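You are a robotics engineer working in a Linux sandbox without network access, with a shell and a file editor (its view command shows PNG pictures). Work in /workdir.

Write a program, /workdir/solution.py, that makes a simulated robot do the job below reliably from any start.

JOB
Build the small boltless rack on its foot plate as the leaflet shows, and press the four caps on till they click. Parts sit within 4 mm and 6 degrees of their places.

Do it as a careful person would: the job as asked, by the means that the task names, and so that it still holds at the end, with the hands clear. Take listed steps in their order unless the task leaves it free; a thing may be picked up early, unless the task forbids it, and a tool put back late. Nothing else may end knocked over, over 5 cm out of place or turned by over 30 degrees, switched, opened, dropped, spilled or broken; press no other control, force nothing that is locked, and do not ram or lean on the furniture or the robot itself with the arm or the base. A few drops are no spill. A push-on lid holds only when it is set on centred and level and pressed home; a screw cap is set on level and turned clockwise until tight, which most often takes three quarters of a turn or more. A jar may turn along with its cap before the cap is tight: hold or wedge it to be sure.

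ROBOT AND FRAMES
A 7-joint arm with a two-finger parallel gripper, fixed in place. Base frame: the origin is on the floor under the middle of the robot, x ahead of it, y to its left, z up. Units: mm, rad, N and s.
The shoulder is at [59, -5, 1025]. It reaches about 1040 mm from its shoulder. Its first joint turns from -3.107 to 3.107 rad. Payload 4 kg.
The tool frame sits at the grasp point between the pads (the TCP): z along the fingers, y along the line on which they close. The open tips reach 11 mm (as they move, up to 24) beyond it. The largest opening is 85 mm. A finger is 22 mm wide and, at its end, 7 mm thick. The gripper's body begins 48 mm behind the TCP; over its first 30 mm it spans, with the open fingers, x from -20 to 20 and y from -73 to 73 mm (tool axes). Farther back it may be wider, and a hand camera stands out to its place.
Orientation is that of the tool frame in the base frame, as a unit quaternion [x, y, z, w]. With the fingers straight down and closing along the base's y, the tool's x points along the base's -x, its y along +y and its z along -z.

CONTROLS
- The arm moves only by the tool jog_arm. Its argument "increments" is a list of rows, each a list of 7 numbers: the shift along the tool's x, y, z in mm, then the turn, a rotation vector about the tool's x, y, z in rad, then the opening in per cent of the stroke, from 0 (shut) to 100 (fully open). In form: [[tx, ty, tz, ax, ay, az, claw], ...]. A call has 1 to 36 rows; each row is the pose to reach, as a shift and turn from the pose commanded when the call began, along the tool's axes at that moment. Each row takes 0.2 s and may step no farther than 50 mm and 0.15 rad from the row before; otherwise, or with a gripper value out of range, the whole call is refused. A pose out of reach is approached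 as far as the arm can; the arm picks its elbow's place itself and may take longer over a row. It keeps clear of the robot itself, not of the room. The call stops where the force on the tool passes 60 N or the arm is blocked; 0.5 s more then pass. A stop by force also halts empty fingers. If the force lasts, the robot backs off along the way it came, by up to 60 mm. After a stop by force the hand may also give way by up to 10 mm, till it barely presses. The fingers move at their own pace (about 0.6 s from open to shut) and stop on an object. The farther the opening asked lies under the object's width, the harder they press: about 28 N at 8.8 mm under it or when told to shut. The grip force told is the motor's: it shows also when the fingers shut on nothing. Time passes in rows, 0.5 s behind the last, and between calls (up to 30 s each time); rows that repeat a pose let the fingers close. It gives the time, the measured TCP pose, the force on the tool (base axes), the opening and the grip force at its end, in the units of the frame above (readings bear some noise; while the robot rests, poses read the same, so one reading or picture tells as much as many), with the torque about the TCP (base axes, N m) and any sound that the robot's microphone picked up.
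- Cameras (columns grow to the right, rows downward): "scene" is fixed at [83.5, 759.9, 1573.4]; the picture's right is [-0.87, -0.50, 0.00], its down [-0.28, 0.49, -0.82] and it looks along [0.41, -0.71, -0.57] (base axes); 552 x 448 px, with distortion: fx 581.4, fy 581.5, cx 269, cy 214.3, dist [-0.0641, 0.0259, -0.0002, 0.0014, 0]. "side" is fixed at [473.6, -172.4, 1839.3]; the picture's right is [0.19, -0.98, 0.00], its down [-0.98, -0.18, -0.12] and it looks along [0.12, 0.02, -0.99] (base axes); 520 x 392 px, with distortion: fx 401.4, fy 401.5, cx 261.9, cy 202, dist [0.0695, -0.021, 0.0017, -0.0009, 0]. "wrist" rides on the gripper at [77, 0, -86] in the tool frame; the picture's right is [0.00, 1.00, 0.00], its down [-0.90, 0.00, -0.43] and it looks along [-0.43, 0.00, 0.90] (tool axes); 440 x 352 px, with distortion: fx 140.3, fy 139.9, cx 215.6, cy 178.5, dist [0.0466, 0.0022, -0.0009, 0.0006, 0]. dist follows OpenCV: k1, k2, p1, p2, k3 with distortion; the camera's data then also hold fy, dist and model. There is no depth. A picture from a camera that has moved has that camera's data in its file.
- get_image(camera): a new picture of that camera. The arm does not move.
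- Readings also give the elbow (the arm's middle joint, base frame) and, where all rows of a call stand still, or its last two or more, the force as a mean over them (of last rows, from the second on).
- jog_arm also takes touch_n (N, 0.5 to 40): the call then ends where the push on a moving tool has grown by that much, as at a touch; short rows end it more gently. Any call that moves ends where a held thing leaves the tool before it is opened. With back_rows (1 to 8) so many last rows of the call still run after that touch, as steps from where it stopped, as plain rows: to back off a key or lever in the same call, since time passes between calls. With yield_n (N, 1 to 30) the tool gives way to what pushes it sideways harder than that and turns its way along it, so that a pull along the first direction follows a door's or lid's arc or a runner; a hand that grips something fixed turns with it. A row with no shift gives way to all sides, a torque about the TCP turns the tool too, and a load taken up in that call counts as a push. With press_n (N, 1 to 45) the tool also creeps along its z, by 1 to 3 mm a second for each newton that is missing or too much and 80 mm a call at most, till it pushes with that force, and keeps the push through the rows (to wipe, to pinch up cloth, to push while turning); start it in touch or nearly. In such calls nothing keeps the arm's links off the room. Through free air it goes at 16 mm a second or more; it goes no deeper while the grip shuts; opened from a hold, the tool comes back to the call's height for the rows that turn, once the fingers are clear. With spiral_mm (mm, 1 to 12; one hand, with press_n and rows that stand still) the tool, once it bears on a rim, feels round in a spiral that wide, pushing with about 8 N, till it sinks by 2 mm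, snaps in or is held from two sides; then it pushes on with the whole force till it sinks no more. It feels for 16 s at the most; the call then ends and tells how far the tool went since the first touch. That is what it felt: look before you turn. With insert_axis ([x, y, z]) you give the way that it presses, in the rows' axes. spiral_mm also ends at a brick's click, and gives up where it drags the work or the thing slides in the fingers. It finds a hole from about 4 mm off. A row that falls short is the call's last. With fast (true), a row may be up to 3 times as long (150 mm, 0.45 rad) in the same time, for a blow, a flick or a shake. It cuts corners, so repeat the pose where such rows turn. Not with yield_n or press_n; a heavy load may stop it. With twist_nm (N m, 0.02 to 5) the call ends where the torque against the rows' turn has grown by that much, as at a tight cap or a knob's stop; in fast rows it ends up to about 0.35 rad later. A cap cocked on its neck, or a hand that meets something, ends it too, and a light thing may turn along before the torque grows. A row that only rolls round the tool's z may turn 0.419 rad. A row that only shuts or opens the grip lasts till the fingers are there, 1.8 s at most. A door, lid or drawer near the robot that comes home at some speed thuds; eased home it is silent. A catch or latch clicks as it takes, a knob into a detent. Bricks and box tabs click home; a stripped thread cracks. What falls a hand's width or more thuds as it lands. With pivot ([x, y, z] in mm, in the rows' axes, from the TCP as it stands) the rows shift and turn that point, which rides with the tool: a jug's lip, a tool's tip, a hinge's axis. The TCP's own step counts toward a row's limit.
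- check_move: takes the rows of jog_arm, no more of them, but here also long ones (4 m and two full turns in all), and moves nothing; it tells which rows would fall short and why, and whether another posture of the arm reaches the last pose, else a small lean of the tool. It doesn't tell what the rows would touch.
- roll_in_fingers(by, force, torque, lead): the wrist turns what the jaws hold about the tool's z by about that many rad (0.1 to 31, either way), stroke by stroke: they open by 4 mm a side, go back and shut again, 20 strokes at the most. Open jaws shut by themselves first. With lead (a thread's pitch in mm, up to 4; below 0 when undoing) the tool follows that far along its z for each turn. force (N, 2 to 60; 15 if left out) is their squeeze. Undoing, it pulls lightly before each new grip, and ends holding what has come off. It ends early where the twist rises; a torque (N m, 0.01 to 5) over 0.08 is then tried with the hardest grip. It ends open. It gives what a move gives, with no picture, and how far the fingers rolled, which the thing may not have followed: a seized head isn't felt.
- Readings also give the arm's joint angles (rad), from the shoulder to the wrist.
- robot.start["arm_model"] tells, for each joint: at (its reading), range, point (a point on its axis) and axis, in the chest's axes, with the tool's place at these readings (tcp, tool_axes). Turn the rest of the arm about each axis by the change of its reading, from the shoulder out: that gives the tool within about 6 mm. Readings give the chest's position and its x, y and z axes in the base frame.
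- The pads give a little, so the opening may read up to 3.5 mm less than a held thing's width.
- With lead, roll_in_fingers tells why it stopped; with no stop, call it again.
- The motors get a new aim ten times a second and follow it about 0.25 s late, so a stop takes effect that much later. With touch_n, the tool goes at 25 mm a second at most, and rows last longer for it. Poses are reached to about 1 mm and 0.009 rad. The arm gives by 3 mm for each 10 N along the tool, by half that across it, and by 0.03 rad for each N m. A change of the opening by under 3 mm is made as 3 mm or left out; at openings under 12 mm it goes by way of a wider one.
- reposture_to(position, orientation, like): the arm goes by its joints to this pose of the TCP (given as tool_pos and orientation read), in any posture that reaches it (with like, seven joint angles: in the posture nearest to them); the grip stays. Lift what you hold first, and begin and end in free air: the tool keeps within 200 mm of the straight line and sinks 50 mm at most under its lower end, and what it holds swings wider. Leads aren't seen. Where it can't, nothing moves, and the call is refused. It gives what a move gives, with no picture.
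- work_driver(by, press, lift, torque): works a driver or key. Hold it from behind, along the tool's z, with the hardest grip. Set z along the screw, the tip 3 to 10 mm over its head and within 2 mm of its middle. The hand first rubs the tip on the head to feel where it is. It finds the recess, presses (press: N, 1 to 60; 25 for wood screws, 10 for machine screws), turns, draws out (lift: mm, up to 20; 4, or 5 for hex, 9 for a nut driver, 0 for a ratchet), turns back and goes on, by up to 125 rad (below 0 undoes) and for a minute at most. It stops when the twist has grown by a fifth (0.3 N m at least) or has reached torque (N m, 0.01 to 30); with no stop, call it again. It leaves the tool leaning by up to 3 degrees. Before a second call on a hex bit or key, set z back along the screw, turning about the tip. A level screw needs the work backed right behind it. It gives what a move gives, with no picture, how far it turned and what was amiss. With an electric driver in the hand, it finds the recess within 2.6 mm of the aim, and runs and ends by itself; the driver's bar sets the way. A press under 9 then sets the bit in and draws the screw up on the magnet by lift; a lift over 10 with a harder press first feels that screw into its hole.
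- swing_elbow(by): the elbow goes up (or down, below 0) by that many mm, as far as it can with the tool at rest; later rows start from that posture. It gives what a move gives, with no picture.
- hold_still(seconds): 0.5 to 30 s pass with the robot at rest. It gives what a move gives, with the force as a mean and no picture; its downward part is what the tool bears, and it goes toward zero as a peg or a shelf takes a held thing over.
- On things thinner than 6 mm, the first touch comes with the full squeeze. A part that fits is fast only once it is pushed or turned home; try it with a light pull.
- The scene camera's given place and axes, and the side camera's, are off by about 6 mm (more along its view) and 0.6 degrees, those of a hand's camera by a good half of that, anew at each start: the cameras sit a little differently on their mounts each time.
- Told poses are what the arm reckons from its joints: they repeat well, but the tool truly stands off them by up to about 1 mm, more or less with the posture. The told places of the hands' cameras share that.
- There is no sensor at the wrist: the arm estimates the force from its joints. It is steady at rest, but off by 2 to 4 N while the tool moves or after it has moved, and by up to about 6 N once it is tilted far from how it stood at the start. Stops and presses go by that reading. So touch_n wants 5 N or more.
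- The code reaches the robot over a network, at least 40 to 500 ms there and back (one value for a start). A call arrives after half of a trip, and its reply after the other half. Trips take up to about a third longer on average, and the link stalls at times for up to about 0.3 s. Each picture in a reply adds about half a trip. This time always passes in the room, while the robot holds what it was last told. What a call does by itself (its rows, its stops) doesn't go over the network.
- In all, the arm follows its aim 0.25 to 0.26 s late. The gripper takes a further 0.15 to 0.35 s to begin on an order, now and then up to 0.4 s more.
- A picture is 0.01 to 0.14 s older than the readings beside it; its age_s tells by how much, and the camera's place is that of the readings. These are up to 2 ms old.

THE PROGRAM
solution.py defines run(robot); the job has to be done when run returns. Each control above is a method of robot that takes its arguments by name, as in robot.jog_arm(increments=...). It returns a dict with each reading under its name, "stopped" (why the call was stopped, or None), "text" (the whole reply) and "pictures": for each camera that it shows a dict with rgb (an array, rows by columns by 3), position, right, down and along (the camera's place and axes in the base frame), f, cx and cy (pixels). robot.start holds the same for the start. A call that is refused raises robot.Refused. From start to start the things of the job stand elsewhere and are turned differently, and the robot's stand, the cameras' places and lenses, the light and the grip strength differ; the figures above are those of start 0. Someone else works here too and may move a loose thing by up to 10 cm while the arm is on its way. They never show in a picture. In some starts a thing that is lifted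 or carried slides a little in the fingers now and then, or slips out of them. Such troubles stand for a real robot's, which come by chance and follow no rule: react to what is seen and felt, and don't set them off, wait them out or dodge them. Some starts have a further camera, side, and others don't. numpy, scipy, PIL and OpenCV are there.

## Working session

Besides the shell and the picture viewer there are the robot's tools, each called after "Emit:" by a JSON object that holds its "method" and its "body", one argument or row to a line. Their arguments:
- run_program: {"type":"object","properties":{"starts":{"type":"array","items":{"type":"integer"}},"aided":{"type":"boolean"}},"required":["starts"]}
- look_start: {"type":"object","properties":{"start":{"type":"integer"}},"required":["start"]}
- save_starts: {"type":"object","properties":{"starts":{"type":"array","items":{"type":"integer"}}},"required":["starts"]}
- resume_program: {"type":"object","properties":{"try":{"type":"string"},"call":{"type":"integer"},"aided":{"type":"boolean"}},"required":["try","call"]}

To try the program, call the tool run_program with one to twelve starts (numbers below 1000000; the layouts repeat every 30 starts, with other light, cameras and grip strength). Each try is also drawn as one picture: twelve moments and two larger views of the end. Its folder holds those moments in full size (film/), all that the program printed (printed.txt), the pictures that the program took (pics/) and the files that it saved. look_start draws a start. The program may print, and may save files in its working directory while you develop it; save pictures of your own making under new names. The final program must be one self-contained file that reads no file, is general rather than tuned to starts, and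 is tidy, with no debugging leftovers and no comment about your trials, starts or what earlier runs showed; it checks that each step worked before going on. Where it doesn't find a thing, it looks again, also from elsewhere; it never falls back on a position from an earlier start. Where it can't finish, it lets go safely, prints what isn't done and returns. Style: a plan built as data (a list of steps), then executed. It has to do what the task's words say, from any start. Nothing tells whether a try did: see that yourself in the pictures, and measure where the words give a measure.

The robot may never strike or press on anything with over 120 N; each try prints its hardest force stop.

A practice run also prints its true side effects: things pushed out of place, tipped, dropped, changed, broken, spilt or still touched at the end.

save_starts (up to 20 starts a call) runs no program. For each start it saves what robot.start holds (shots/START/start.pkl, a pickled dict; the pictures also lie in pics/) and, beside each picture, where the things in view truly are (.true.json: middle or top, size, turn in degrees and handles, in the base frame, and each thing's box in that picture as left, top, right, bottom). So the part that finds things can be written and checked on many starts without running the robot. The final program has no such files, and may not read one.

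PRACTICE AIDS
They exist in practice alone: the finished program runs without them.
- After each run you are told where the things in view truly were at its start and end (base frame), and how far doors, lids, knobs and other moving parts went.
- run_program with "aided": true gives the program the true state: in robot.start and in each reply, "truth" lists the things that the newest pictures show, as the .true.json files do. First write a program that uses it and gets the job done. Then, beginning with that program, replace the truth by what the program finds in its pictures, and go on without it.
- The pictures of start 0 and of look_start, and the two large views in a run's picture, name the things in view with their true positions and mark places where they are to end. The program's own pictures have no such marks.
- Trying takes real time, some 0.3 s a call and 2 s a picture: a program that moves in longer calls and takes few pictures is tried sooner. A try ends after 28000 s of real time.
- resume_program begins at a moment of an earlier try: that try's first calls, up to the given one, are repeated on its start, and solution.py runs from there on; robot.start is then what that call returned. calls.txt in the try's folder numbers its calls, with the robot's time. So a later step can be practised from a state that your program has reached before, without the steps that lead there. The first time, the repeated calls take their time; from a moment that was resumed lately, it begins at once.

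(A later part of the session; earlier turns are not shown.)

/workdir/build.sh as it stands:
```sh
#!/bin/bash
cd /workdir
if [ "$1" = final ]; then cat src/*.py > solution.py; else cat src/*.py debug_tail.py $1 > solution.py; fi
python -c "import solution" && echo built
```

```bash
cd /workdir && cat src/g_build.py
```

```text
# ---------------------------------------------------------------- the job

BEAM_DROP, DECK_DROP = 14.4, 8.0
# How far above its seat a part is lined up, and from what height on down it is in.
HOVER = {POST: 42.0, BEAM: 68.0, DECK: 54.0, CAP: 22.0}
ENTERED = {POST: 17.0, BEAM: 9.0, DECK: 5.5, CAP: 8.0}
SLIDE = {POST: 34, BEAM: 18, DECK: 18, CAP: 14}  # how far a part can slide down in the fingers and still be held
CORNERS, SIDES = list(itertools.product((-1, 1), repeat=2)), [(0, -1), (0, 1)]
PLACES = {POST: CORNERS, BEAM: SIDES, DECK: [(0, 0)], CAP: CORNERS}
HOME = (0, 500, 1060, 0, -0.2, 0)
# Where the hand stands to look the table over, in the planner's coordinates with the bearing in degrees.
SURVEY = [(bearing, 450, 1030, 0, 0, roll)
          for bearing, roll in ((52, -0.3), (30, 0.5), (8, -0.5), (-14, 0.5), (-36, -0.5), (-54, 0.3))] + \
         [(bearing, 660, 1010, 0, -0.4, roll)
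          for bearing, roll in ((-44, -0.2), (-26, 0.4), (-8, -0.4), (10, 0.4), (28, -0.4), (46, 0.2))] + \
         [(bearing, 365, 1005, 0, 0, 2.3) for bearing in (32, 2, -28)]
OUTSKIRTS = [(bearing, 350, 995, 0, 0, -2.4) for bearing in (-42, -14, 14, 42)] + \
            [(bearing, 800, 1070, 0, -0.6, 0) for bearing in (36, 20, 4, -12, -28, -44)]
SURVEY_SKEWS = [(0, 0, 0, 0, 0, 0), (7, -10, -15, 0, 0, 0.3), (-7, 20, -5, 0, -0.1, -0.3)]
SEARCH = [radius * np.array([math.cos(a), math.sin(a), 0])
          for radius, count in ((0, 2), (1.4, 6), (2.8, 10)) for a in np.arange(count) * 2 * np.pi / count]

Step = namedtuple('Step', 'title action site', defaults=[()])


def turns(shape):
    """The turns that leave a shape as it is."""
    count = 4 if shape is CAP else 2
    return np.array([pose(turn(Z, 2 * np.pi * k / count)) for k in range(count)])


def misplacement(part, T):
    """How far the farthest corner of a part is from where it would be at pose T."""
    corners = part.shape.corners
    return np.linalg.norm(each(T @ turns(part.shape), corners) - apply(part.T, corners), axis=2).max(1).min()


def separation(part, other):
    """The gap between two parts as seen from above."""
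    first, second = (apply(p.T, p.shape.points)[:, :2] for p in (part, other))
    return KDTree(first).query(second)[0].min()


class Builder:
    """Knows where the parts are, and carries out the steps of the plan."""

    def __init__(self, robot):
        self.arm = Arm(robot)
        self.parts, self.camera, self.surveys = [], None, 0
        self.planner = Planner(self.arm.shoulder, self.parts)
        self.held = self.in_hand = self.grasp = self.doubtful = None
        self.site, self.pressed = np.eye(4), set()

    # ---- where things are and belong

    def all(self, shape):
        return [p for p in self.parts if p.shape is shape]

    @property
    def plate(self):
        if not self.all(PLATE):
            raise Trouble('the foot plate was not found')
        return self.all(PLATE)[0]

    def nominal(self, shape, place):
        """Where the leaflet puts a part; a place is a pair of signs along and across the plate."""
        beam = SOCKET_FLOOR + POCKET_TOP - BEAM_DROP
        height = {POST: SOCKET_FLOOR, BEAM: beam, DECK: beam + 24 - DECK_DROP,
                  CAP: SOCKET_FLOOR + POST_LENGTH - CAP_DEPTH}[shape]
        return self.plate.T @ shift((SOCKET_X * place[0], SOCKET_Y * place[1], height))

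    def at(self, shape, place):
        """The part that sits at a place of the rack, if any."""
        T = self.nominal(shape, place)
        return next((p for p in self.all(shape) if p is not self.held and misplacement(p, T) < 6.5), None)

    def filled(self):
        places = [(shape, place) for shape in PLACES for place in PLACES[shape]] if self.all(PLATE) else []
        return [site for site in places if self.at(*site)]

    def fitted(self):
        return [self.at(*site) for site in self.filled()]

    def loose(self):
        fitted = self.fitted()
        return [p for p in self.parts if p.shape in PLACES and p not in fitted]

    def removable(self):
        """The fitted parts that bear no other; a cap locks them all."""
        bearing = [part for site in self.filled() for part in self.bearers(*site)]
        free = [part for part in self.fitted() if part not in bearing]
        return [] if any(part.shape is CAP for part in free) else free

    def relocate(self, part, T):
        """Notes a new pose of a part; the plate takes along what is fitted on it."""
        for other in self.fitted() if part.shape is PLATE else ():
            other.T = T @ inv(part.T) @ other.T
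        part.T = T

    def bearers(self, shape, place):
        """The parts that take a part at this place."""
        if shape is POST:
            return [self.plate]
        wanted = {CAP: [(POST, place)], BEAM: [(POST, (i, place[1])) for i in (-1, 1)],
                  DECK: [(BEAM, side) for side in SIDES] + [(POST, corner) for corner in CORNERS]}
        parts = [self.at(*bearer) for bearer in wanted[shape]]
        if None in parts:
            raise Trouble(f'what should bear the {shape.name} is not in place')
        return parts

    def seat(self, shape, place, bearers):
        """Where a part goes, given how its bearers stand."""
        T = self.nominal(shape, place)
        if shape is CAP:
            top = apply(bearers[0].T, POST_LENGTH * Z)
            return pose(turn(Z, math.atan2(bearers[0].T[1, 0], bearers[0].T[0, 0])), np.r_[top[:2], T[2, 3]])
        if shape is BEAM:
            ends = [min(apply(post.T, [(s * 13, 0, POCKET_TOP) for s in (-1, 1)]),
                        key=lambda p: np.linalg.norm(p - T[:3, 3])) for post in bearers]
            along = unit((ends[1] - ends[0]) * (1, 1, 0))
            return pose(aligning(T[:3, 0], along) @ T[:3, :3], np.r_[np.mean(ends, 0)[:2], T[2, 3]])
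        if shape is DECK:
            beams, posts = [inv(T) @ p.T for p in bearers[:2]], [inv(T) @ p.T for p in bearers[2:]]
            yaw = np.mean([math.atan(B[1, 0] / B[0, 0]) for B in beams])
            return T @ pose(turn(Z, yaw), (np.mean([P[0, 3] for P in posts]), np.mean([B[1, 3] for B in beams]), 0))
        return T

    # ---- looking

    def look(self):
        return View(self.camera, *self.arm.picture())

    def look_round(self, part):
        """Pictures of a part from two sides."""
        height = 150 if part.shape in (BEAM, DECK) else 70
        views = []
        for T in sorted(self.planner.viewpoints(part.centre, height, self.arm.opening),
                        key=lambda T: gap(T, self.arm.tool)):
            self.travel(T)
            views.append(self.look())
        return views

    def others(self, part):
        return [p for p in self.parts if p is not part]

    def tour(self, stations):
        """Pictures from those of the stations that are free, each time from slightly other places."""
        stations = np.add(stations, SURVEY_SKEWS[self.surveys % len(SURVEY_SKEWS)])
        stations = self.planner.poses(np.c_[np.radians(stations[:, 0]), stations[:, 1:]])
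        free = np.isfinite(self.planner.strain(stations)) & (self.planner.clearance(stations, 85, self.planner.room()) > 15)
        shots = []
        for T in stations[free]:
            if self.route(T):
                self.travel(T)
                shots.append(self.arm.picture())
        if self.camera is None:
            self.calibrate(shots)
        return [View(self.camera, *shot) for shot in shots]

    def calibrate(self, shots):
        """Finds the table, and how the camera sits on its mount."""
        self.camera = Camera([picture for picture, _, _ in shots])
        views = [View(self.camera, *shot) for shot in shots]
        self.camera.table = table_top(views)
        large = []
        for shape in (PLATE, LEAFLET, DECK):
            large += filter(None, [find_flat(shape, views, large)])
        fit({p: RESTING for p in large if p.shape is not LEAFLET}, views, large, (3, 3, 2, 1.5, 1, 1, 0.7), True)

    def survey(self):
        """Looks the whole table over: checks the known parts and finds the others."""
        self.go_home()
        self.arm.grip(85)
        first, views = not self.parts, self.tour(SURVEY)
        self.review(views)
        self.doubtful = None
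        self.search(views, 0.52)
        if missing(self.parts):
            views += self.tour(OUTSKIRTS)
            self.search(views, 0.42)
        if first:
            lying = [p for p in self.parts if p.shape is not LEAFLET]
            fit({p: RESTING for p in lying}, views, self.parts, (1.5, 1, 0.7), True)
        self.surveys += 1

    def review(self, views):
        """Forgets the parts that are no longer where they were, and one that gave trouble, to find them anew."""
        fitted = self.fitted()
        for part in list(self.parts):
            trial = Part(part.shape, part.T)
            fit({trial: RESTING}, views, self.others(part), (2, 1.5, 1, 0.7))
            seen = agreement(trial, views, self.others(part))
            gone = seen.judged > 30 and (seen.outline < (0.3 if part in fitted else 0.45) or seen.colour < 0.3)
            if gone or part is self.doubtful:
                self.parts.remove(part)
            elif seen.judged > 30 and part not in fitted:
                self.relocate(part, trial.T)

    def search(self, views, least):
        """Finds missing parts in the views, and looks closely at those that have fallen or been moved."""
        known = list(self.parts)
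        near = np.linalg.norm(FLOOR_PLAN - self.arm.shoulder[:2], axis=2) < 980
        find_missing(self.parts, views, ndimage.binary_dilation(self.camera.table, iterations=3) & near, least)
        for plate in self.all(PLATE):  # its corners keep their names, however often it is found anew
            plate.T = self.site = min(plate.T @ turns(PLATE), key=lambda T: gap(T, self.site)[1])
        if self.all(PLATE) and self.at(DECK, (0, 0)):  # it hides the beams, and could not lie there without them
            self.parts[:] = [p for p in self.parts if p.shape is not BEAM] + \
                [Part(BEAM, self.nominal(BEAM, side)) for side in SIDES]
        for part in [p for p in self.loose() if p not in known]:
            if self.surveys or not stands_on_table(part):
                both, others = self.look_round(part) + views, self.others(part)
                part.T = best_fit(part.shape, lookalikes(part), FREE, both, others)[0].T
                settle(part, both, others)
                orient(part, both, others)
                if quality(part, both, others) < 0.4:
                    self.parts.remove(part)

    def watch(self, view):
        """Raises trouble if the table shows where a near part should be."""
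        for part in self.parts:
            if part is not self.held and np.linalg.norm(part.centre - view.eye) < 400:
                seen = agreement(part, [view], self.parts)
                if seen.judged > 20 and seen.bare > 0.5 and seen.outline < 0.4:
                    raise Trouble(f'the {part.shape.name} is not where it was')

    def confirm(self, part, view):
        """Corrects a resting part's pose from a near view."""
        trial = Part(part.shape, part.T)
        fit({trial: RESTING}, [view], self.others(part), (4, 3, 2, 1.5, 1, 0.7))
        seen = agreement(trial, [view], self.others(part))
        if seen.outline < 0.35 or seen.bare > 0.3:
            raise Trouble(f'the {part.shape.name} is not where it was')
        part.T = trial.T

    def see_held(self, view):
        """Finds how the part sits in the fingers, where it may have slid down and turned."""
        part, others = self.held, self.others(self.held)
        before, closing = view.tool @ self.in_hand, view.tool[:3, 1]
        pivot, across = apply(before, self.grasp.contact), unit(np.cross(closing, Z))
        frame = pose(np.c_[across, closing, np.cross(across, closing)])
        swing = 0.003 if part.shape is CAP else 0.04  # a cap is too small to show its tilt

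        def trial(drop, angle, move, twist, reaches):
            guess = Part(part.shape, shift(-drop * Z) @ about(pivot, turn(closing, angle)) @ before)
            fit({guess: stiffness(frame, move, twist, pivot - guess.centre)}, [view], others, reaches)
            seen = agreement(guess, [view], others)
            score = (seen.outline * seen.judged + 6) / (seen.judged + 20) - seen.bare - gap(guess.T, before)[1] / 2
            return score, seen.outline, guess.T

        score, _, part.T = trial(0, 0, (0.5, 0.3, 0.1), (0.005, 0.008, 0.005), (2, 1.5, 1, 0.7))
        slides = itertools.product(range(0, SLIDE[part.shape], 4), (0,) if part.shape is CAP else 0.06 * np.arange(-3, 4))
        better, outline, slid = max((trial(drop, angle, (0.7, 0.3, 3), (0.003, swing, 0.003), (3, 2, 1.5, 1, 0.7))
                                     for drop, angle in slides), key=lambda result: result[0])
        if better > score + 0.1 and outline > 0.5:
            part.T = slid
        self.in_hand = inv(view.tool) @ part.T

    def see_rack(self, views, parts):
        """Corrects the poses of the plate and of the given parts on it from near views."""
        plate, trial = self.plate, Part(PLATE, self.plate.T)
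        tie = stiffness(np.eye(4), (2, 2, 0.5), (0.002, 0.002, 0.01))
        fit({trial: tie}, views, self.others(plate), (2, 1.5, 1, 0.7))
        self.relocate(plate, trial.T)
        tie = stiffness(np.eye(4), (0.8, 0.8, 0.1), (0.002, 0.002, 0.03))
        fit({p: tie for p in parts if p is not plate}, views, self.parts, (1.5, 1, 0.7))
        seen = agreement(plate, views, self.parts)
        if seen.judged > 80 and seen.outline < 0.25:
            raise Trouble('the foot plate is not where it was')

    def inspect(self, part, place):
        """Checks from two sides that a part which was let go sits at its place."""
        shape, bearers = part.shape, self.bearers(part.shape, place)
        part.T = self.seat(shape, place, bearers)
        views = self.look_round(part)
        self.see_rack(views, [part] + bearers)
        tilts = [(0, 0, 0)] + [sign * 0.06 * axis for sign in (-1, 1) for axis in (X, Y)]
        guesses = [part.T] + [raised(part.T @ pose(turn(tilt)), 6) for tilt in tilts]
        free, score = best_fit(shape, guesses, stiffness(np.eye(4), 3, 0.03), views, self.others(part))
        if score > quality(part, views, self.others(part)) + 0.1 and misplacement(free, part.T) > 5.5:
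            part.T = free.T
        if score < 0.35 or self.at(shape, place) is not part:
            raise Trouble(f'the {shape.name} does not sit at its place')

    # ---- moving

    def route(self, T):
        load = apply(self.in_hand, self.held.shape.points) if self.held else None
        return self.planner.route(self.arm.tool, T, self.arm.opening, self.planner.room(self.held), load)

    def travel(self, T):
        """Takes the hand, and what it holds, along a free path to a pose."""
        corners = self.route(T)
        if corners is None:
            raise Trouble('there is no free path')
        path = []
        for p, q in zip(corners, corners[1:]):
            size = max(np.linalg.norm((q - p)[:3] * (max(p[1], q[1]), 1, 1)) / 42,
                       (abs(q[0] - p[0]) + np.linalg.norm(q[3:5] - p[3:5]) + abs(q[5] - p[5])) / 0.13)
            shares = np.linspace(0, 1, math.ceil(1.7 * size) + 3)[1:]
            path += [p + (q - p) * s for s in shares - 0.7 * np.sin(2 * np.pi * shares) / (2 * np.pi)]
        self.arm.follow(self.planner.poses(path))
        if self.held and not self.gripping():
            raise Trouble(f'the {self.held.shape.name} fell out of the fingers')

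    def rise_clear(self, height):
        """Raises the hand by up to a height, as far as the arm reaches."""
        column = np.array([raised(self.arm.tool, h) for h in spaced(0, height, 10)])
        reachable = np.cumprod(self.planner.posture(column)[1] < 730).sum()
        if reachable > 1:
            self.arm.move(column[reachable - 1], 10)

    def go_home(self):
        """Raises the empty hand and brings the arm into its usual posture."""
        if self.arm.tool[2, 3] < 1000:
            high = self.planner.poses((self.planner.polar(self.arm.tool[:3, 3])[0], *HOME[1:]))[0]
            if self.route(high) is None:
                self.rise_clear(1000 - self.arm.tool[2, 3])
            self.travel(high)
        here = self.planner.coordinates(self.arm.tool)
        if abs(self.arm.joints[2]) > 1 or self.arm.joints[1] < 0 or abs(self.arm.joints[6]) > 1.8:
            home = self.planner.poses((np.clip(here[0], -0.8, 0.8), *HOME[1:]))
            if not self.arm.reposture(home[0], self.planner.posture(home)[0][0]):
                here[5] += 2 * np.pi * np.sign(self.arm.joints[6]) * (here[5] * self.arm.joints[6] < -2)
                self.arm.follow(self.planner.poses(np.linspace(here, (here[0], *HOME[1:]), 34)[1:]))
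                self.arm.reposture(home[0], self.planner.posture(home)[0][0])

    def gripping(self):
        width = self.grasp.width
        return max(1.2, width - 3.5) < self.arm.opening < width + 2.5

    def take(self, move):
        """Looks at the part from above its grip, grips it and lifts it. Fails where it lies otherwise than planned."""
        part, arm, planned = move.part, self.arm, move.part.T
        arm.grip(move.opening)
        self.travel(raised(part.T @ move.roll @ move.G, move.rise))
        view = self.look()
        self.watch(view)
        self.confirm(part, view)
        tool = part.T @ move.roll @ move.G
        if misplacement(part, planned) > 2 and not self.planner.approachable(
                part, part.T, tool, move.width, ((move.opening - move.width) / 2,)):
            return False
        arm.reach(raised(tool, move.rise))
        if arm.feel(tool, 10, 5):
            arm.move(raised(tool, move.rise))
            raise Trouble(f'the hand met something on its way down to the {part.shape.name}')
        arm.grip(0)
        self.grasp = move
        if not self.gripping():
            arm.grip(move.opening)
            arm.move(raised(tool, move.rise))
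            raise Trouble(f'the fingers did not close on the {part.shape.name}')
        in_hand = inv(arm.tool) @ part.T
        contact = apply(in_hand, move.contact)
        squared = about(contact, aligning(in_hand[:3, :3] @ move.G[:3, 1], Y))
        self.held, self.in_hand = part, shift(-contact[1] * Y) @ squared @ in_hand
        arm.move(raised(arm.tool, 30), 8)
        return True

    def let_go(self):
        """Opens the fingers and withdraws the hand upward."""
        part, arm = self.held, self.arm
        part.T, self.held = arm.tool @ self.in_hand, None
        arm.grip(max(13, self.grasp.width + 7))
        self.rise_clear(self.planner.rise(part.shape, part.T, arm.tool))

    def set_down(self, T):
        """Puts the held part down at a pose on the table."""
        part = self.held
        self.travel(raised(T @ inv(self.in_hand), 25))
        view = self.look()
        self.see_held(view)
        self.watch(view)
        self.arm.reach(raised(T @ inv(self.in_hand), 20))
        self.arm.feel(raised(T @ inv(self.in_hand), -4), 6, 1.5)
        self.let_go()
        part.T = T

    def insert(self, goal, place):
        """Lines the held part up over its seat by sight, and lowers it in by feel."""
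        arm, shape = self.arm, self.held.shape
        bearers = self.bearers(shape, place)
        variant = inv(self.seat(shape, place, bearers)) @ goal

        def target(height, offset=(0, 0, 0)):
            return raised(self.seat(shape, place, bearers) @ shift(offset) @ variant @ inv(self.in_hand), height)

        def line_up(height):
            for _ in range(3):
                view = self.look()
                self.see_held(view)
                self.see_rack([view], bearers)
                distance, angle = gap(arm.tool, target(height))
                if distance < 2.5 and angle < 0.02:
                    return
                arm.reach(target(height))

        def entered(offset):
            arm.feel(target(-4, offset))
            height = arm.tool[2, 3] - target(0)[2, 3]
            if not 3 < height < ENTERED[shape]:
                return height <= 3
            arm.feel(target(-4, offset), 12)
            self.see_held(self.look())
            return gap(arm.tool, target(0))[1] < (0.035 if shape in (BEAM, DECK) else 0.15)

        height = HOVER[shape]
        self.travel(target(height))
        arm.clicked = False
        for count, offset in enumerate(SEARCH):
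            if count in (0, 1, 4, 8, 13):
                line_up(height)
            arm.reach(target(height, offset))
            if entered(offset):
                return self.let_go()
            height = max(arm.tool[2, 3] - target(0)[2, 3], ENTERED[shape]) + 8
            arm.move(raised(arm.tool, 8), 6)
        raise Trouble(f'the {shape.name} would not go in')

    def recover(self):
        """Gets the hand empty and free after trouble."""
        part = self.held
        if part and not self.gripping():
            self.parts.remove(part)
            self.held = None
        self.rise_clear(60 if self.arm.tool[2, 3] < 1000 else 0)
        if self.held:
            part.T = self.arm.tool @ self.in_hand
            for T in itertools.islice(self.planner.refuges(part, self.in_hand, self.grasp.width, self.camera.table), 8):
                if self.route(raised(T @ inv(self.in_hand), 25)):
                    self.set_down(T)
                    break
            else:
                self.arm.feel(raised(self.arm.tool, TABLE - self.arm.tool[2, 3]), 6)
                self.let_go()
            self.doubtful = part

    def set_aside(self, part):
        """Moves a part to a free spot on the table; tells whether it could."""
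        for _ in range(2):
            move = self.planner.way_aside(part, self.camera.table)
            if move and self.take(move):
                self.set_down(move.goal)
                return True
        return False

    def extricate(self, part):
        """Takes parts off the rack again, the nearest first, till a part that they hem in can be set aside."""
        fitted = self.fitted()
        if Planner(self.arm.shoulder, [p for p in self.parts if p not in fitted]).way_aside(part, self.camera.table):
            while not self.set_aside(part):
                if not any(map(self.set_aside, sorted(self.removable(), key=lambda p: separation(p, part)))):
                    return

    # ---- the steps

    def clear_site(self):
        """Sets aside the loose parts that the rack would hem in before their turn comes."""
        shapes = list(PLACES)
        for part in [p for p in self.loose() if separation(p, self.plate) < 130]:
            stages = shapes[:shapes.index(part.shape) + 1]
            nearer = shift(5 * unit((part.centre - self.plate.centre) * (1, 1, 0)))
            rack = [Part(shape, nearer @ self.nominal(shape, place)) for shape in stages for place in PLACES[shape]]
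            fitted = self.fitted()
            rest = [p for p in self.parts if p not in fitted and p.shape not in stages[:-1]]
            if not Planner(self.arm.shoulder, rack + rest).way_aside(part, self.camera.table):
                self.extricate(part)

    def next_move(self, shape, place):
        """The best move to bring a loose part to a place, or nearer to it."""
        seat = self.seat(shape, place, self.bearers(shape, place))
        tips = 0.08 * np.arange(-5, 6) if shape is BEAM else (0,)  # a tipped beam can be set farther out
        goals = [(seat @ S @ about(5 * Z, turn(X, tip)), 2 * (tip != 0) + 12 * abs(tip))
                 for S in turns(shape) for tip in tips]
        loose = [p for p in self.loose() if p.shape is shape]
        move = self.planner.choose(loose, goals, HOVER[shape], self.camera.table)
        if move is None:
            raise Trouble(f'no {shape.name} can be reached' if loose else f'no loose {shape.name} was found')
        return move

    def put(self, shape, place):
        """Brings a loose part to its place on the rack, by way of the table if it must be gripped anew."""
        self.planner.visited.clear()
        for _ in range(7):
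            if self.at(shape, place):
                return
            if abs(self.arm.joints[2]) > 1.3:
                self.go_home()
            move = self.next_move(shape, place)
            if not self.take(move):
                continue
            if not move.final:
                self.set_down(move.goal)
                self.planner.visited.append(move.goal)
                continue
            self.insert(move.goal, place)
            if shape is CAP:
                (self.pressed.add if self.arm.clicked else self.pressed.discard)(place)
            return self.inspect(move.part, place)
        raise Trouble(f'the {shape.name} could not be brought to its place')

    def press(self, shape, place):
        """Presses a cap home with the tips of the shut fingers, till it is heard to click."""
        self.put(shape, place)
        if place in self.pressed:
            return
        arm, tool = self.arm, self.planner.pressing_pose(self.at(shape, place))
        if tool is None:
            raise Trouble('the cap cannot be reached')
        arm.grip(0)
        self.travel(raised(tool, 12))
        arm.clicked = False
        for force in (34, 40, 45):
            arm.reach(raised(tool, 12))
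            arm.feel(raised(tool, -10), 8)
            arm.bear_down(force)
            arm.move(raised(tool, 12), 6)
            if arm.clicked:
                self.pressed.add(place)
                return self.rise_clear(30)
        raise Trouble('the cap did not click')

    def done(self, step):
        if not step.site:
            return True
        return step.site in self.filled() and (step.action == 'put' or step.site[1] in self.pressed)

    def make_plan(self):
        """The steps in the leaflet's order; places far from the robot come first."""
        def sites(shape):
            far_first = sorted(PLACES[shape], key=lambda place: -self.planner.polar(self.nominal(shape, place)[:3, 3])[1])
            return enumerate(((shape, place) for place in far_first), 1)

        plan = [Step('clear round the plate', 'clear_site')]
        plan += [Step(f'stand post {n}', 'put', site) for n, site in sites(POST)]
        plan += [Step(f'hook in beam {n}', 'put', site) for n, site in sites(BEAM)]
        plan += [Step('lay the deck on', 'put', site) for _, site in sites(DECK)]
        for n, site in sites(CAP):
            plan += [Step(f'set cap {n} on', 'put', site), Step(f'press cap {n} home', 'press', site)]
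        return plan


def run(robot):
    """Works through the plan. After trouble, and at the end, the table is surveyed and what is missing is done."""
    builder, plan, setbacks = Builder(robot), [], Counter()
    while max(setbacks.values(), default=0) < 6:
        title = 'look the table over'
        try:
            builder.recover()
            builder.survey()
            plan = plan or builder.make_plan()
            if all(map(builder.done, plan)):
                print('The rack is built and its four caps have clicked home.')
                return
            for step in plan:
                title = step.title
                getattr(builder, step.action)(*step.site)
            setbacks['last look'] += 1
        except Trouble as trouble:
            print(f'{title}: {trouble}')
            setbacks[title] += 1
    with contextlib.suppress(Trouble):
        builder.recover()
    print('Not done:', ', '.join(step.title for step in plan if not builder.done(step)) or 'the whole rack')
```

```bash
cd /workdir && ./build.sh && cat tsim.py && cat sv.sh lg.sh
```

```text
built
# tsim.py mode seed N : whole-plan simulation; mode plain | move | drop
exec(open('/workdir/dev.py').read())
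mode,seed,N=sys.argv[1],int(sys.argv[2]),int(sys.argv[3]); rng=np.random.default_rng(seed)
first={}
for f in sorted(glob.glob('runs/0*_start*/survey*.pkl')):
    r=f.split('/')[1]
    if f==sorted(glob.glob(f'runs/{r}/survey*.pkl'))[0] and len(pickle.load(open(f,'rb'))['parts'])==14: first[int(r[9:])%30]=r
import collections
_St=collections.namedtuple('_St','title shape place')
def puts(b): return [_St(s.title,*s.site) for s in b.make_plan() if s.action=='put']
def build(k):
    b=last_survey(k[:3],int(k[9:]),0); b.arm=_Cam(); b.arm.shoulder=b.planner.shoulder; b.log=[]
    def take(m): b._m=m; b.log.append('a'); return True
    def set_down(T): b._m.part.T=T
    b.take,b.set_down=take,set_down
    return b
def ontable(b,P):
    c=((P[:,:2]-FLOOR_PLAN[0,0])/CELL).round().astype(int); return (c>=0).all() and (c<b.table.shape).all() and b.table[tuple(c.T)].all()
def finish(b,steps):
    for _ in range(4):
        try:
            b.clear_site()
            for s in puts(b)[:len(steps)]:
                b.planner.visited.clear()
                for _ in range(7):
                    if b.at(s.shape,s.place): break
                    m=b.next_move(s.shape,s.place); m.part.T=b.nominal(s.shape,s.place) if m.final else m.goal
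                    roll=gap(m.roll,np.eye(4))[1]
                    b.log.append((s.shape.name[0].upper() if m.final else 's')+('r%d'%round(roll/.08) if roll>.01 else ''))
                    if not m.final: b.planner.visited.append(m.goal)
                else: return 'LOOP '+s.title
                if s.shape is CAP and b.planner.pressing_pose(b.at(CAP,s.place)) is None: return 'NOPRESS'
            return ''
        except Trouble as e:
            if _ or 'reach' not in str(e): return 'FAIL %s: %s'%(s.title,e)
    return 'FAIL hemmed'
if __name__=='__main__':
  keys=sorted(first)
  if mode=='plain': print('missing',sorted(set(range(30))-set(keys)))
  for it in range(N):
    if mode=='plain' and 2*it+seed>=len(keys): break
    k=first[keys[2*it+seed] if mode=='plain' else rng.choice(keys)]; b=build(k); pl=b.planner; t=time.time(); note=''
    steps=puts(b)
    if mode=='move':
        shape=[PLATE,PLATE,DECK,DECK,BEAM,BEAM,POST,CAP][rng.integers(8)]; p=b.all(shape)[rng.integers(len(b.all(shape)))]; room=pl.room(p)
        for _ in range(200):
            a=rng.uniform(0,7); T=shift(rng.uniform(50,100)*np.array([np.cos(a),np.sin(a),0]))@about(p.centre,turn(Z,rng.normal(0,.15)))@p.T; P=apply(T,shape.points)
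            if room.distance(P).min()>3 and ontable(b,P): break
        else: continue
        p.T=T; note='%s to %s r%.0f'%(shape.name,np.round(p.centre[:2]),pl.polar(p.centre)[1])
    if mode=='drop':
        i=rng.integers(len(steps))
        for s in steps[:i]: next(p for p in b.all(s.shape) if p not in b.fitted()).T=b.nominal(s.shape,s.place)
        s=steps[i]; p=next(p for p in b.all(s.shape) if p not in b.fitted()); a=p.centre; c=b.nominal(s.shape,s.place)[:3,3]
        rests=resting_poses(s.shape); room=pl.room(p); rests=rests[:48] if s.shape is BEAM else rests
        for _ in range(300):
            xy=a+(c-a)*rng.uniform()+rng.normal(0,70 if s.shape is CAP else 35,3); T=pose(turn(Z,rng.uniform(0,7)),(*xy[:2],0))@rests[rng.integers(12 if s.shape is POST else 0,len(rests))][0]
            ok=[h for h in (0,12.3,148.5) if room.distance(apply(raised(T,h),s.shape.points)).min()>0 and (h==0 or room.distance(apply(raised(T,h),s.shape.middle)*(1,1,0)+(0,0,TABLE+h-2))<0)]
            if ok and ontable(b,apply(T,s.shape.points)): T=raised(T,ok[0]); break
        else: continue
        p.T=T; note='%s at %s up %s sep %.0f'%(s.title,np.round(p.centre),np.round(T[2,:3]),separation(p,b.plate))
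        steps=steps[:i+1] if s.shape is CAP else steps[:{POST:4,BEAM:6,DECK:7}[s.shape]]
    state=[(q.shape.name,q.T) for q in b.parts]
    r=finish(b,steps); print(k,note,' '.join(b.log),r,'%.0fs'%(time.time()-t),flush=True)
    if r: pickle.dump((k,state),open(f'/tmp/fail_{mode}_{seed}_{it}.pkl','wb'))
#!/bin/bash
# sv.sh run start from to : short story
awk -v a=${3:-0} -v b=${4:-99999} '$1>=a && $1<=b' /workdir/runs/$1_start$2/log.txt | grep -E "SURVEY|TROUBLE|DROP|orient|TAKE|Error" | sed -e 's/SURVEY cpu.*leaf[^ ]* post[^ ]*/SV/' -e 's/contact \[[^]]*\] //' -e 's/roll 0.00 //' -e 's/open [0-9.]* //' -e 's/\. /,/g' -e 's/  */ /g' | cut -c1-${5:-290}
#!/bin/bash
# lg.sh run start : log without jogs and pictures
grep -v "^ *[0-9.]* *\.[0-9]* jog" /workdir/runs/$1_start$2/log.txt | grep -v PIC | cut -c1-${3:-200}
```

Emit:
{"method": "run_program", "body": {
  "starts": [29,6,15,21,25,4,22,28],
  "aided": true
}}

```text
start 29: the program ran to its end; ended at 788 s after 284 calls; force stops 0; side effects: none; picture: runs/018_start29/film.png
truly, at the start (base frame, mm): rack foot plate middle [601.0, -267.0, 761.0], turned 89.0 degrees; rack post middle [723.0, -185.0, 820.0], turned 113.0 degrees; rack post middle [529.0, 63.0, 820.0], turned 96.0 degrees; rack post middle [680.0, 163.0, 820.0], turned 140.0 degrees; rack post middle [509.0, 137.0, 820.0], turned 147.0 degrees; rack beam middle [492.0, -543.0, 752.0], turned -110.0 degrees; rack beam middle [363.0, -585.0, 752.0], turned 78.0 degrees; rack deck middle [685.0, -642.0, 758.0], turned -43.0 degrees; post cap middle [464.0, -82.0, 748.0], turned 33.0 degrees; post cap middle [417.0, 129.0, 748.0], turned 26.0 degrees; post cap middle [390.0, -28.0, 748.0], turned -65.0 degrees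; post cap middle [412.0, -100.0, 748.0], turned 70.0 degrees; post holder middle [623.0, 30.0, 760.0], turned -90.0 degrees
truly, at the end (base frame, mm): rack foot plate middle [601.0, -267.0, 761.0], turned 89.0 degrees; rack post middle [542.0, -146.0, 832.0], turned 89.0 degrees; rack post middle [662.0, -148.0, 832.0], turned 89.0 degrees; rack post middle [659.0, -387.0, 832.0], turned 89.0 degrees; rack post middle [539.0, -385.0, 832.0], turned 89.0 degrees; rack beam middle [542.0, -266.0, 863.0], turned -91.0 degrees; rack beam middle [661.0, -267.0, 863.0], turned 89.0 degrees; rack deck middle [601.0, -267.0, 885.0], turned -91.0 degrees; post cap middle [662.0, -148.0, 908.0], turned -91.0 degrees; post cap middle [659.0, -387.0, 908.0], turned 89.0 degrees; post cap middle [540.0, -385.0, 909.0], turned -1.0 degrees; post cap middle [542.0, -146.0, 909.0], turned -1.0 degrees; post holder middle [623.0, 30.0, 760.0], turned -90.0 degrees
The rack is built and its four caps have clicked home.

start 6: the program ran to its end; ended at 735 s after 285 calls; force stops 0; side effects: none; picture: runs/018_start6/film.png
truly, at the start (base frame, mm): rack foot plate middle [683.0, -100.0, 761.0], turned -90.0 degrees; rack post middle [674.0, 76.0, 820.0], turned -27.0 degrees; rack post middle [567.0, -93.0, 820.0], turned 71.0 degrees; rack post middle [700.0, 300.0, 820.0], turned -96.0 degrees; rack post middle [660.0, 158.0, 820.0], turned 153.0 degrees; rack beam middle [616.0, -442.0, 752.0], turned -89.0 degrees; rack beam middle [580.0, -429.0, 752.0], turned 87.0 degrees; rack deck middle [770.0, -425.0, 758.0], turned -131.0 degrees; post cap middle [575.0, 203.0, 748.0], turned -175.0 degrees; post cap middle [584.0, 145.0,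 748.0], turned 18.0 degrees; post cap middle [525.0, -15.0, 748.0], turned -142.0 degrees; post cap middle [821.0, -180.0, 748.0], turned 136.0 degrees
truly, at the end (base frame, mm): rack foot plate middle [683.0, -100.0, 761.0], turned -90.0 degrees; rack post middle [623.0, 20.0, 832.0], turned -90.0 degrees; rack post middle [743.0, -220.0, 832.0], turned 90.0 degrees; rack post middle [743.0, 19.0, 832.0], turned -90.0 degrees; rack post middle [623.0, -220.0, 832.0], turned 90.0 degrees; rack beam middle [744.0, -100.0, 863.0], turned -90.0 degrees; rack beam middle [624.0, -100.0, 863.0], turned 90.0 degrees; rack deck middle [684.0, -100.0, 885.0], turned -90.0 degrees; post cap middle [743.0, 19.0, 908.0], turned 90.0 degrees; post cap middle [623.0, -219.0, 909.0], turned 0.0 degrees; post cap middle [623.0, 20.0, 909.0], turned -90.0 degrees; post cap middle [743.0, -220.0, 909.0], turned -179.0 degrees
The rack is built and its four caps have clicked home.

start 15: the program ran to its end; ended at 813 s after 290 calls; force stops 0; side effects: none; picture: runs/018_start15/film.png
truly, at the start (base frame, mm): rack foot plate middle [655.0, -141.0, 761.0], turned -98.0 degrees; rack post middle [609.0, 68.0, 820.0], turned 117.0 degrees; rack post middle [805.0, -133.0, 820.0], turned -82.0 degrees; rack post middle [666.0, 220.0, 820.0], turned -37.0 degrees; rack post middle [509.0, -80.0, 820.0], turned 98.0 degrees; rack beam middle [474.0, -325.0, 752.0], turned -88.0 degrees; rack beam middle [524.0, -446.0, 752.0], turned -91.0 degrees; rack deck middle [706.0, -454.0, 758.0], turned -129.0 degrees; post cap middle [552.0, 60.0, 748.0], turned 36.0 degrees; post cap middle [547.0, 140.0, 748.0], turned -55.0 degrees; post cap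 middle [821.0, -19.0, 748.0], turned -111.0 degrees; post cap middle [572.0, 192.0, 748.0], turned 11.0 degrees; post holder middle [723.0, 130.0, 760.0], turned -90.0 degrees
truly, at the end (base frame, mm): rack foot plate middle [655.0, -141.0, 761.0], turned -98.0 degrees; rack post middle [699.0, -268.0, 832.0], turned 82.0 degrees; rack post middle [611.0, -14.0, 832.0], turned -98.0 degrees; rack post middle [580.0, -252.0, 832.0], turned -98.0 degrees; rack post middle [730.0, -30.0, 832.0], turned 82.0 degrees; rack beam middle [714.0, -149.0, 863.0], turned 83.0 degrees; rack beam middle [596.0, -133.0, 863.0], turned -98.0 degrees; rack deck middle [657.0, -142.0, 885.0], turned -97.0 degrees; post cap middle [611.0, -14.0, 908.0], turned -8.0 degrees; post cap middle [579.0, -251.0, 909.0], turned -99.0 degrees; post cap middle [730.0, -31.0, 908.0], turned -97.0 degrees; post cap middle [699.0, -268.0, 908.0], turned -98.0 degrees
The rack is built and its four caps have clicked home.

start 21: the program ran to its end; ended at 804 s after 279 calls; force stops 0; side effects: none; picture: runs/018_start21/film.png
truly, at the start (base frame, mm): rack foot plate middle [613.0, -94.0, 761.0], turned 94.0 degrees; rack post middle [426.0, 23.0, 820.0], turned 178.0 degrees; rack post middle [563.0, 336.0, 820.0], turned -59.0 degrees; rack post middle [492.0, 355.0, 820.0], turned -161.0 degrees; rack post middle [623.0, 371.0, 820.0], turned 122.0 degrees; rack beam middle [524.0, -391.0, 752.0], turned 85.0 degrees; rack beam middle [390.0, -263.0, 752.0], turned -78.0 degrees; rack deck middle [711.0, -407.0, 758.0], turned 1.0 degrees; post cap middle [419.0, 317.0, 748.0], turned 53.0 degrees; post cap middle [381.0, 110.0, 748.0], turned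 24.0 degrees; post cap middle [805.0, 189.0, 748.0], turned -2.0 degrees; post cap middle [379.0, -66.0, 748.0], turned 50.0 degrees; post holder middle [623.0, 230.0, 760.0], turned -90.0 degrees
truly, at the end (base frame, mm): rack foot plate middle [613.0, -94.0, 761.0], turned 94.0 degrees; rack post middle [561.0, -217.0, 832.0], turned 94.0 degrees; rack post middle [681.0, -210.0, 832.0], turned -86.0 degrees; rack post middle [666.0, 29.0, 832.0], turned 94.0 degrees; rack post middle [546.0, 22.0, 832.0], turned 94.0 degrees; rack beam middle [674.0, -90.0, 863.0], turned 94.0 degrees; rack beam middle [554.0, -98.0, 863.0], turned -86.0 degrees; rack deck middle [614.0, -94.0, 885.0], turned 94.0 degrees; post cap middle [682.0, -210.0, 909.0], turned 4.0 degrees; post cap middle [666.0, 29.0, 908.0], turned -86.0 degrees; post cap middle [546.0, 22.0, 909.0], turned -86.0 degrees; post cap middle [562.0, -217.0, 909.0], turned 94.0 degrees
The rack is built and its four caps have clicked home.

start 25: the program ran to its end; ended at 911 s after 311 calls; force stops 0; side effects: none; picture: runs/018_start25/film.png
truly, at the start (base frame, mm): rack foot plate middle [597.0, -198.0, 761.0], turned 23.0 degrees; rack post middle [539.0, 38.0, 820.0], turned -26.0 degrees; rack post middle [587.0, -39.0, 759.0], turned -5.0 degrees; rack post middle [711.0, 224.0, 820.0], turned -179.0 degrees; rack post middle [551.0, 127.0, 820.0], turned 102.0 degrees; rack beam middle [539.0, -481.0, 752.0], turned -92.0 degrees; rack beam middle [454.0, -505.0, 752.0], turned 112.0 degrees; rack deck middle [725.0, -530.0, 758.0], turned -137.0 degrees; post cap middle [476.0, 313.0, 748.0], turned -16.0 degrees; post cap middle [467.0, 75.0, 748.0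], turned 47.0 degrees; post cap middle [502.0, -29.0, 749.0], turned -95.0 degrees; post cap middle [414.0, 104.0, 748.0], turned -84.0 degrees; post holder middle [677.0, 51.0, 760.0], turned -106.0 degrees
truly, at the end (base frame, mm): rack foot plate middle [597.0, -198.0, 761.0], turned 23.0 degrees; rack post middle [685.0, -96.0, 832.0], turned -157.0 degrees; rack post middle [464.0, -188.0, 832.0], turned 23.0 degrees; rack post middle [510.0, -299.0, 832.0], turned -157.0 degrees; rack post middle [731.0, -207.0, 832.0], turned -157.0 degrees; rack beam middle [575.0, -142.0, 863.0], turned 22.0 degrees; rack beam middle [620.0, -252.0, 863.0], turned -157.0 degrees; rack deck middle [598.0, -197.0, 885.0], turned -157.0 degrees; post cap middle [685.0, -96.0, 908.0], turned -67.0 degrees; post cap middle [464.0, -188.0, 908.0], turned -67.0 degrees; post cap middle [731.0, -207.0, 908.0], turned 23.0 degrees; post cap middle [511.0, -299.0, 909.0], turned -157.0 degrees; post holder middle [677.0, 51.0, 760.0], turned -106.0 degrees
The rack is built and its four caps have clicked home.

start 4: the program ran to its end; ended at 910 s after 322 calls; force stops 0; side effects: none; picture: runs/018_start4/film.png
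truly, at the start (base frame, mm): rack foot plate middle [550.0, -132.0, 761.0], turned -96.0 degrees; rack post middle [572.0, 298.0, 820.0], turned -82.0 degrees; rack post middle [720.0, -212.0, 820.0], turned 118.0 degrees; rack post middle [418.0, 27.0, 820.0], turned 116.0 degrees; rack post middle [465.0, 277.0, 820.0], turned 158.0 degrees; rack beam middle [532.0, -511.0, 752.0], turned -98.0 degrees; rack beam middle [412.0, -339.0, 752.0], turned -90.0 degrees; rack deck middle [754.0, -554.0, 758.0], turned 117.0 degrees; post cap middle [807.0, 222.0, 748.0], turned 53.0 degrees; post cap middle [724.0, 271.0, 748.0], turned -41.0 degrees; post cap middle [558.0, 169.0, 748.0], turned -70.0 degrees; post cap middle [484.0, 86.0, 748.0], turned 180.0 degrees; post holder middle [673.0, 130.0, 760.0], turned -90.0 degrees
truly, at the end (base frame, mm): rack foot plate middle [550.0, -132.0, 761.0], turned -96.0 degrees; rack post middle [597.0, -258.0, 832.0], turned -96.0 degrees; rack post middle [503.0, -6.0, 832.0], turned -96.0 degrees; rack post middle [478.0, -245.0, 832.0], turned 84.0 degrees; rack post middle [623.0, -19.0, 832.0], turned 84.0 degrees; rack beam middle [491.0, -126.0, 863.0], turned -96.0 degrees; rack beam middle [610.0, -138.0, 863.0], turned -96.0 degrees; rack deck middle [550.0, -132.0, 885.0], turned -96.0 degrees; post cap middle [503.0, -7.0, 909.0], turned 85.0 degrees; post cap middle [477.0, -244.0, 909.0], turned -97.0 degrees; post cap middle [597.0, -258.0, 908.0], turned -96.0 degrees; post cap middle [623.0, -20.0, 908.0], turned 174.0 degrees
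set cap 2 on: the cap is not where it was
The rack is built and its four caps have clicked home.

start 22: the program ran to its end; ended at 1040 s after 350 calls; force stops 0; side effects: none; picture: runs/018_start22/film.png
truly, at the start (base frame, mm): rack foot plate middle [768.0, -156.0, 761.0], turned 84.0 degrees; rack post middle [537.0, 96.0, 820.0], turned -134.0 degrees; rack post middle [559.0, 14.0, 820.0], turned -50.0 degrees; rack post middle [678.0, 255.0, 820.0], turned 36.0 degrees; rack post middle [634.0, 72.0, 750.0], turned 139.0 degrees; rack beam middle [517.0, -349.0, 752.0], turned 88.0 degrees; rack beam middle [592.0, -428.0, 752.0], turned -90.0 degrees; rack deck middle [787.0, -515.0, 758.0], turned -51.0 degrees; post cap middle [768.0, 333.0, 748.0], turned -71.0 degrees; post cap middle [614.0, 217.0, 748.0], turned -16.0 degrees; post cap middle [588.0, 168.0, 748.0], turned 97.0 degrees; post cap middle [661.0, 62.0, 748.0], turned 39.0 degrees
truly, at the end (base frame, mm): rack foot plate middle [768.0, -156.0, 761.0], turned 84.0 degrees; rack post middle [814.0, -282.0, 832.0], turned 84.0 degrees; rack post middle [695.0, -268.0, 832.0], turned -96.0 degrees; rack post middle [840.0, -43.0, 832.0], turned 84.0 degrees; rack post middle [721.0, -30.0, 832.0], turned -96.0 degrees; rack beam middle [826.0, -163.0, 863.0], turned 84.0 degrees; rack beam middle [709.0, -149.0, 863.0], turned -96.0 degrees; rack deck middle [769.0, -156.0, 885.0], turned -96.0 degrees; post cap middle [840.0, -43.0, 908.0], turned -97.0 degrees; post cap middle [695.0, -268.0, 908.0], turned -96.0 degrees; post cap middle [721.0, -30.0, 909.0], turned -96.0 degrees; post cap middle [814.0, -282.0, 908.0], turned 84.0 degrees
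set cap 4 on: the part fell out of the fingers
The rack is built and its four caps have clicked home.

start 28: the program ran to its end; ended at 1208 s after 426 calls; force stops 0; side effects: none; picture: runs/018_start28/film.png
truly, at the start (base frame, mm): rack foot plate middle [527.0, 167.0, 761.0], turned -49.0 degrees; rack post middle [341.0, 578.0, 820.0], turned 164.0 degrees; rack post middle [645.0, 352.0, 820.0], turned -40.0 degrees; rack post middle [455.0, 404.0, 820.0], turned 44.0 degrees; rack post middle [250.0, 264.0, 820.0], turned -158.0 degrees; rack beam middle [734.0, -84.0, 752.0], turned -49.0 degrees; rack beam middle [719.0, -138.0, 752.0], turned -44.0 degrees; rack deck middle [867.0, -7.0, 758.0], turned 142.0 degrees; post cap middle [249.0, 464.0, 748.0], turned 155.0 degrees; post cap middle [566.0, 637.0, 748.0], turned 163.0 degrees; post cap middle [452.0, 57.0, 748.0], turned 62.0 degrees; post cap middle [635.0, 279.0, 748.0], turned -51.0 degrees; post holder middle [366.0, 370.0, 760.0], turned -37.0 degrees
truly, at the end (base frame, mm): rack foot plate middle [527.0, 167.0, 761.0], turned -49.0 degrees; rack post middle [652.0, 117.0, 832.0], turned 131.0 degrees; rack post middle [403.0, 218.0, 832.0], turned -49.0 degrees; rack post middle [494.0, 297.0, 832.0], turned -49.0 degrees; rack post middle [561.0, 38.0, 832.0], turned 131.0 degrees; rack beam middle [482.0, 129.0, 863.0], turned -49.0 degrees; rack beam middle [573.0, 207.0, 863.0], turned -49.0 degrees; rack deck middle [528.0, 168.0, 885.0], turned -48.0 degrees; post cap middle [652.0, 117.0, 909.0], turned 131.0 degrees; post cap middle [404.0, 218.0, 909.0], turned -49.0 degrees; post cap middle [561.0, 38.0, 909.0], turned -138.0 degrees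; post cap middle [494.0, 297.0, 908.0], turned -48.0 degrees
stand post 3: the part fell out of the fingers
stand post 4: the part fell out of the fingers
lay the deck on: the part fell out of the fingers
The rack is built and its four caps have clicked home.
```

```bash
cd /workdir && ./sv.sh 018 28 0 9999 220; echo; ./sv.sh 018 22 0 9999 200 | tail -9; echo; ./sv.sh 018 4 0 9999 260 | tail -9
```

```text
 85.3 SV deck[867,-7,759] beam[734,-84,753] beam[719,-138,753] post[455,403,820] post[645,351,820] post[342,578,820] post[250,264,820] cap[452,57,749] cap[635,279,749] cap[568,636,748] cap[250,464,748]
 85.3 TAKE [342,578,820.] close 0 lean 0/0 final
 166.8 TAKE [455,403,820.] close 0 lean 0/0 final
 214.0 TAKE [250,264,820.] close 0 lean 11/11 final
 236.5 TROUBLE the part fell out of the fingers
 417.5 SV deck[867,-7,759] beam[734,-84,753] beam[719,-137,753] post[494,298,832] post[645,351,820] post[653,116,832] cap[452,57,749] cap[636,279,749] cap[568,636,748] cap[250,464,748] post[533,84,833]
 417.5 TAKE [533, 84,833.] close 0 lean 0/0 final
 472.3 TAKE [645,351,820.] close 0 lean 0/0 final
 495.6 TROUBLE the part fell out of the fingers
 574.1 SV deck[867,-7,759] beam[734,-84,753] beam[719,-137,753] post[494,298,832] post[652,116,832] cap[452,57,749] cap[635,279,749] cap[568,636,748] cap[251,464,748] post[561,38,832] post[404,218,833]
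 574.1 TAKE [ 719,-137, 753.] close 1 lean 0/0 final
 649.8 TAKE [734,-84,753.] close 1 lean 0/0 final
 695.8 TAKE [867, -7,759.] close 0 lean 11/11 final
 715.0 TROUBLE the part fell out of the fingers
 816.2 SV beam[483,128,864] beam[574,207,863] post[494,297,831] post[652,116,832] cap[452,57,749] cap[635,279,749] cap[568,637,748] cap[250,464,748] post[561,38,832] post[404,218,832] deck[845,-7,759]
 816.2 TAKE [845, -7,759.] close 0 lean 23/23 final
 878.9 TAKE [250,464,748.] close 0 lean 0/0 final
 936.2 TAKE [635,279,749.] close 1 lean 0/0 final
 982.7 TAKE [452, 57,749.] close 0 lean 11/11 final
1051.3 TAKE [568,637,748.] close 0 lean 45/45 roll 0.20 final
1208.2 SV post[494,297,832] post[653,116,832] cap[561,38,908] cap[494,296,908] cap[404,217,908] cap[653,116,908] post[561,37,832] post[404,218,833] deck[529,168,886] beam[483,128,864] beam[573,207,864]

 649.4 TAKE [768,333,748.] close 1 lean 23/22 final
 708.9 TAKE [613,217,748.] close 0 lean 11/11 final
 765.8 TAKE [587,168,748.] close 0 lean 0/0 final
 787.0 TROUBLE the part fell out of the fingers
 877.7 orient cap [542, 47,748.] up 1.0 0.0/-41.2
 899.9 orient cap [542, 47,748.] up 1.0 0.0/-52.9
 899.9 SV deck[769,-156,884] post[841,-42,831] post[696,-269,831] post[815,-281,831] post[721,-30,831] cap[697,-269,907] cap[816,-281,907] cap[841,-43,907] cap[542,47,748] beam[828,-161,862] beam[709,
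 899.9 TAKE [542, 47,748.] close 1 lean 0/0 final
1039.5 SV deck[769,-156,885] post[840,-43,831] post[695,-269,831] post[814,-282,831] post[721,-31,831] cap[696,-269,907] cap[815,-282,907] cap[841,-43,907] cap[720,-31,907] beam[828,-162,862] beam[708

 533.5 TAKE [482, 87,749.] close 0 lean 11/11 final
 543.5 TROUBLE the cap is not where it was
 629.4 orient cap [543,122,749.] up 1.0 0.0/-33.8
 658.2 orient cap [543,121,749.] up 1.0 0.0/-44.6
 658.2 SV deck[549,-131,885] post[622,-18,832] post[597,-257,832] post[477,-244,832] post[503,-6,832] cap[806,222,749] cap[722,271,749] cap[597,-257,908] cap[543,121,749] beam[609,-138,863] beam[489,-125,864]
 658.2 TAKE [543,121,749.] close 1 lean 0/0 final
 707.0 TAKE [722,271,749.] close 1 lean 11/11 final
 765.8 TAKE [806,222,749.] close 1 lean 23/22 final
 909.6 SV deck[549,-131,886] post[622,-19,832] post[597,-257,832] post[477,-244,832] post[503,-6,832] cap[502,-6,908] cap[476,-245,908] cap[597,-257,908] cap[622,-19,908] beam[609,-138,864] beam[489,-125,864]
```

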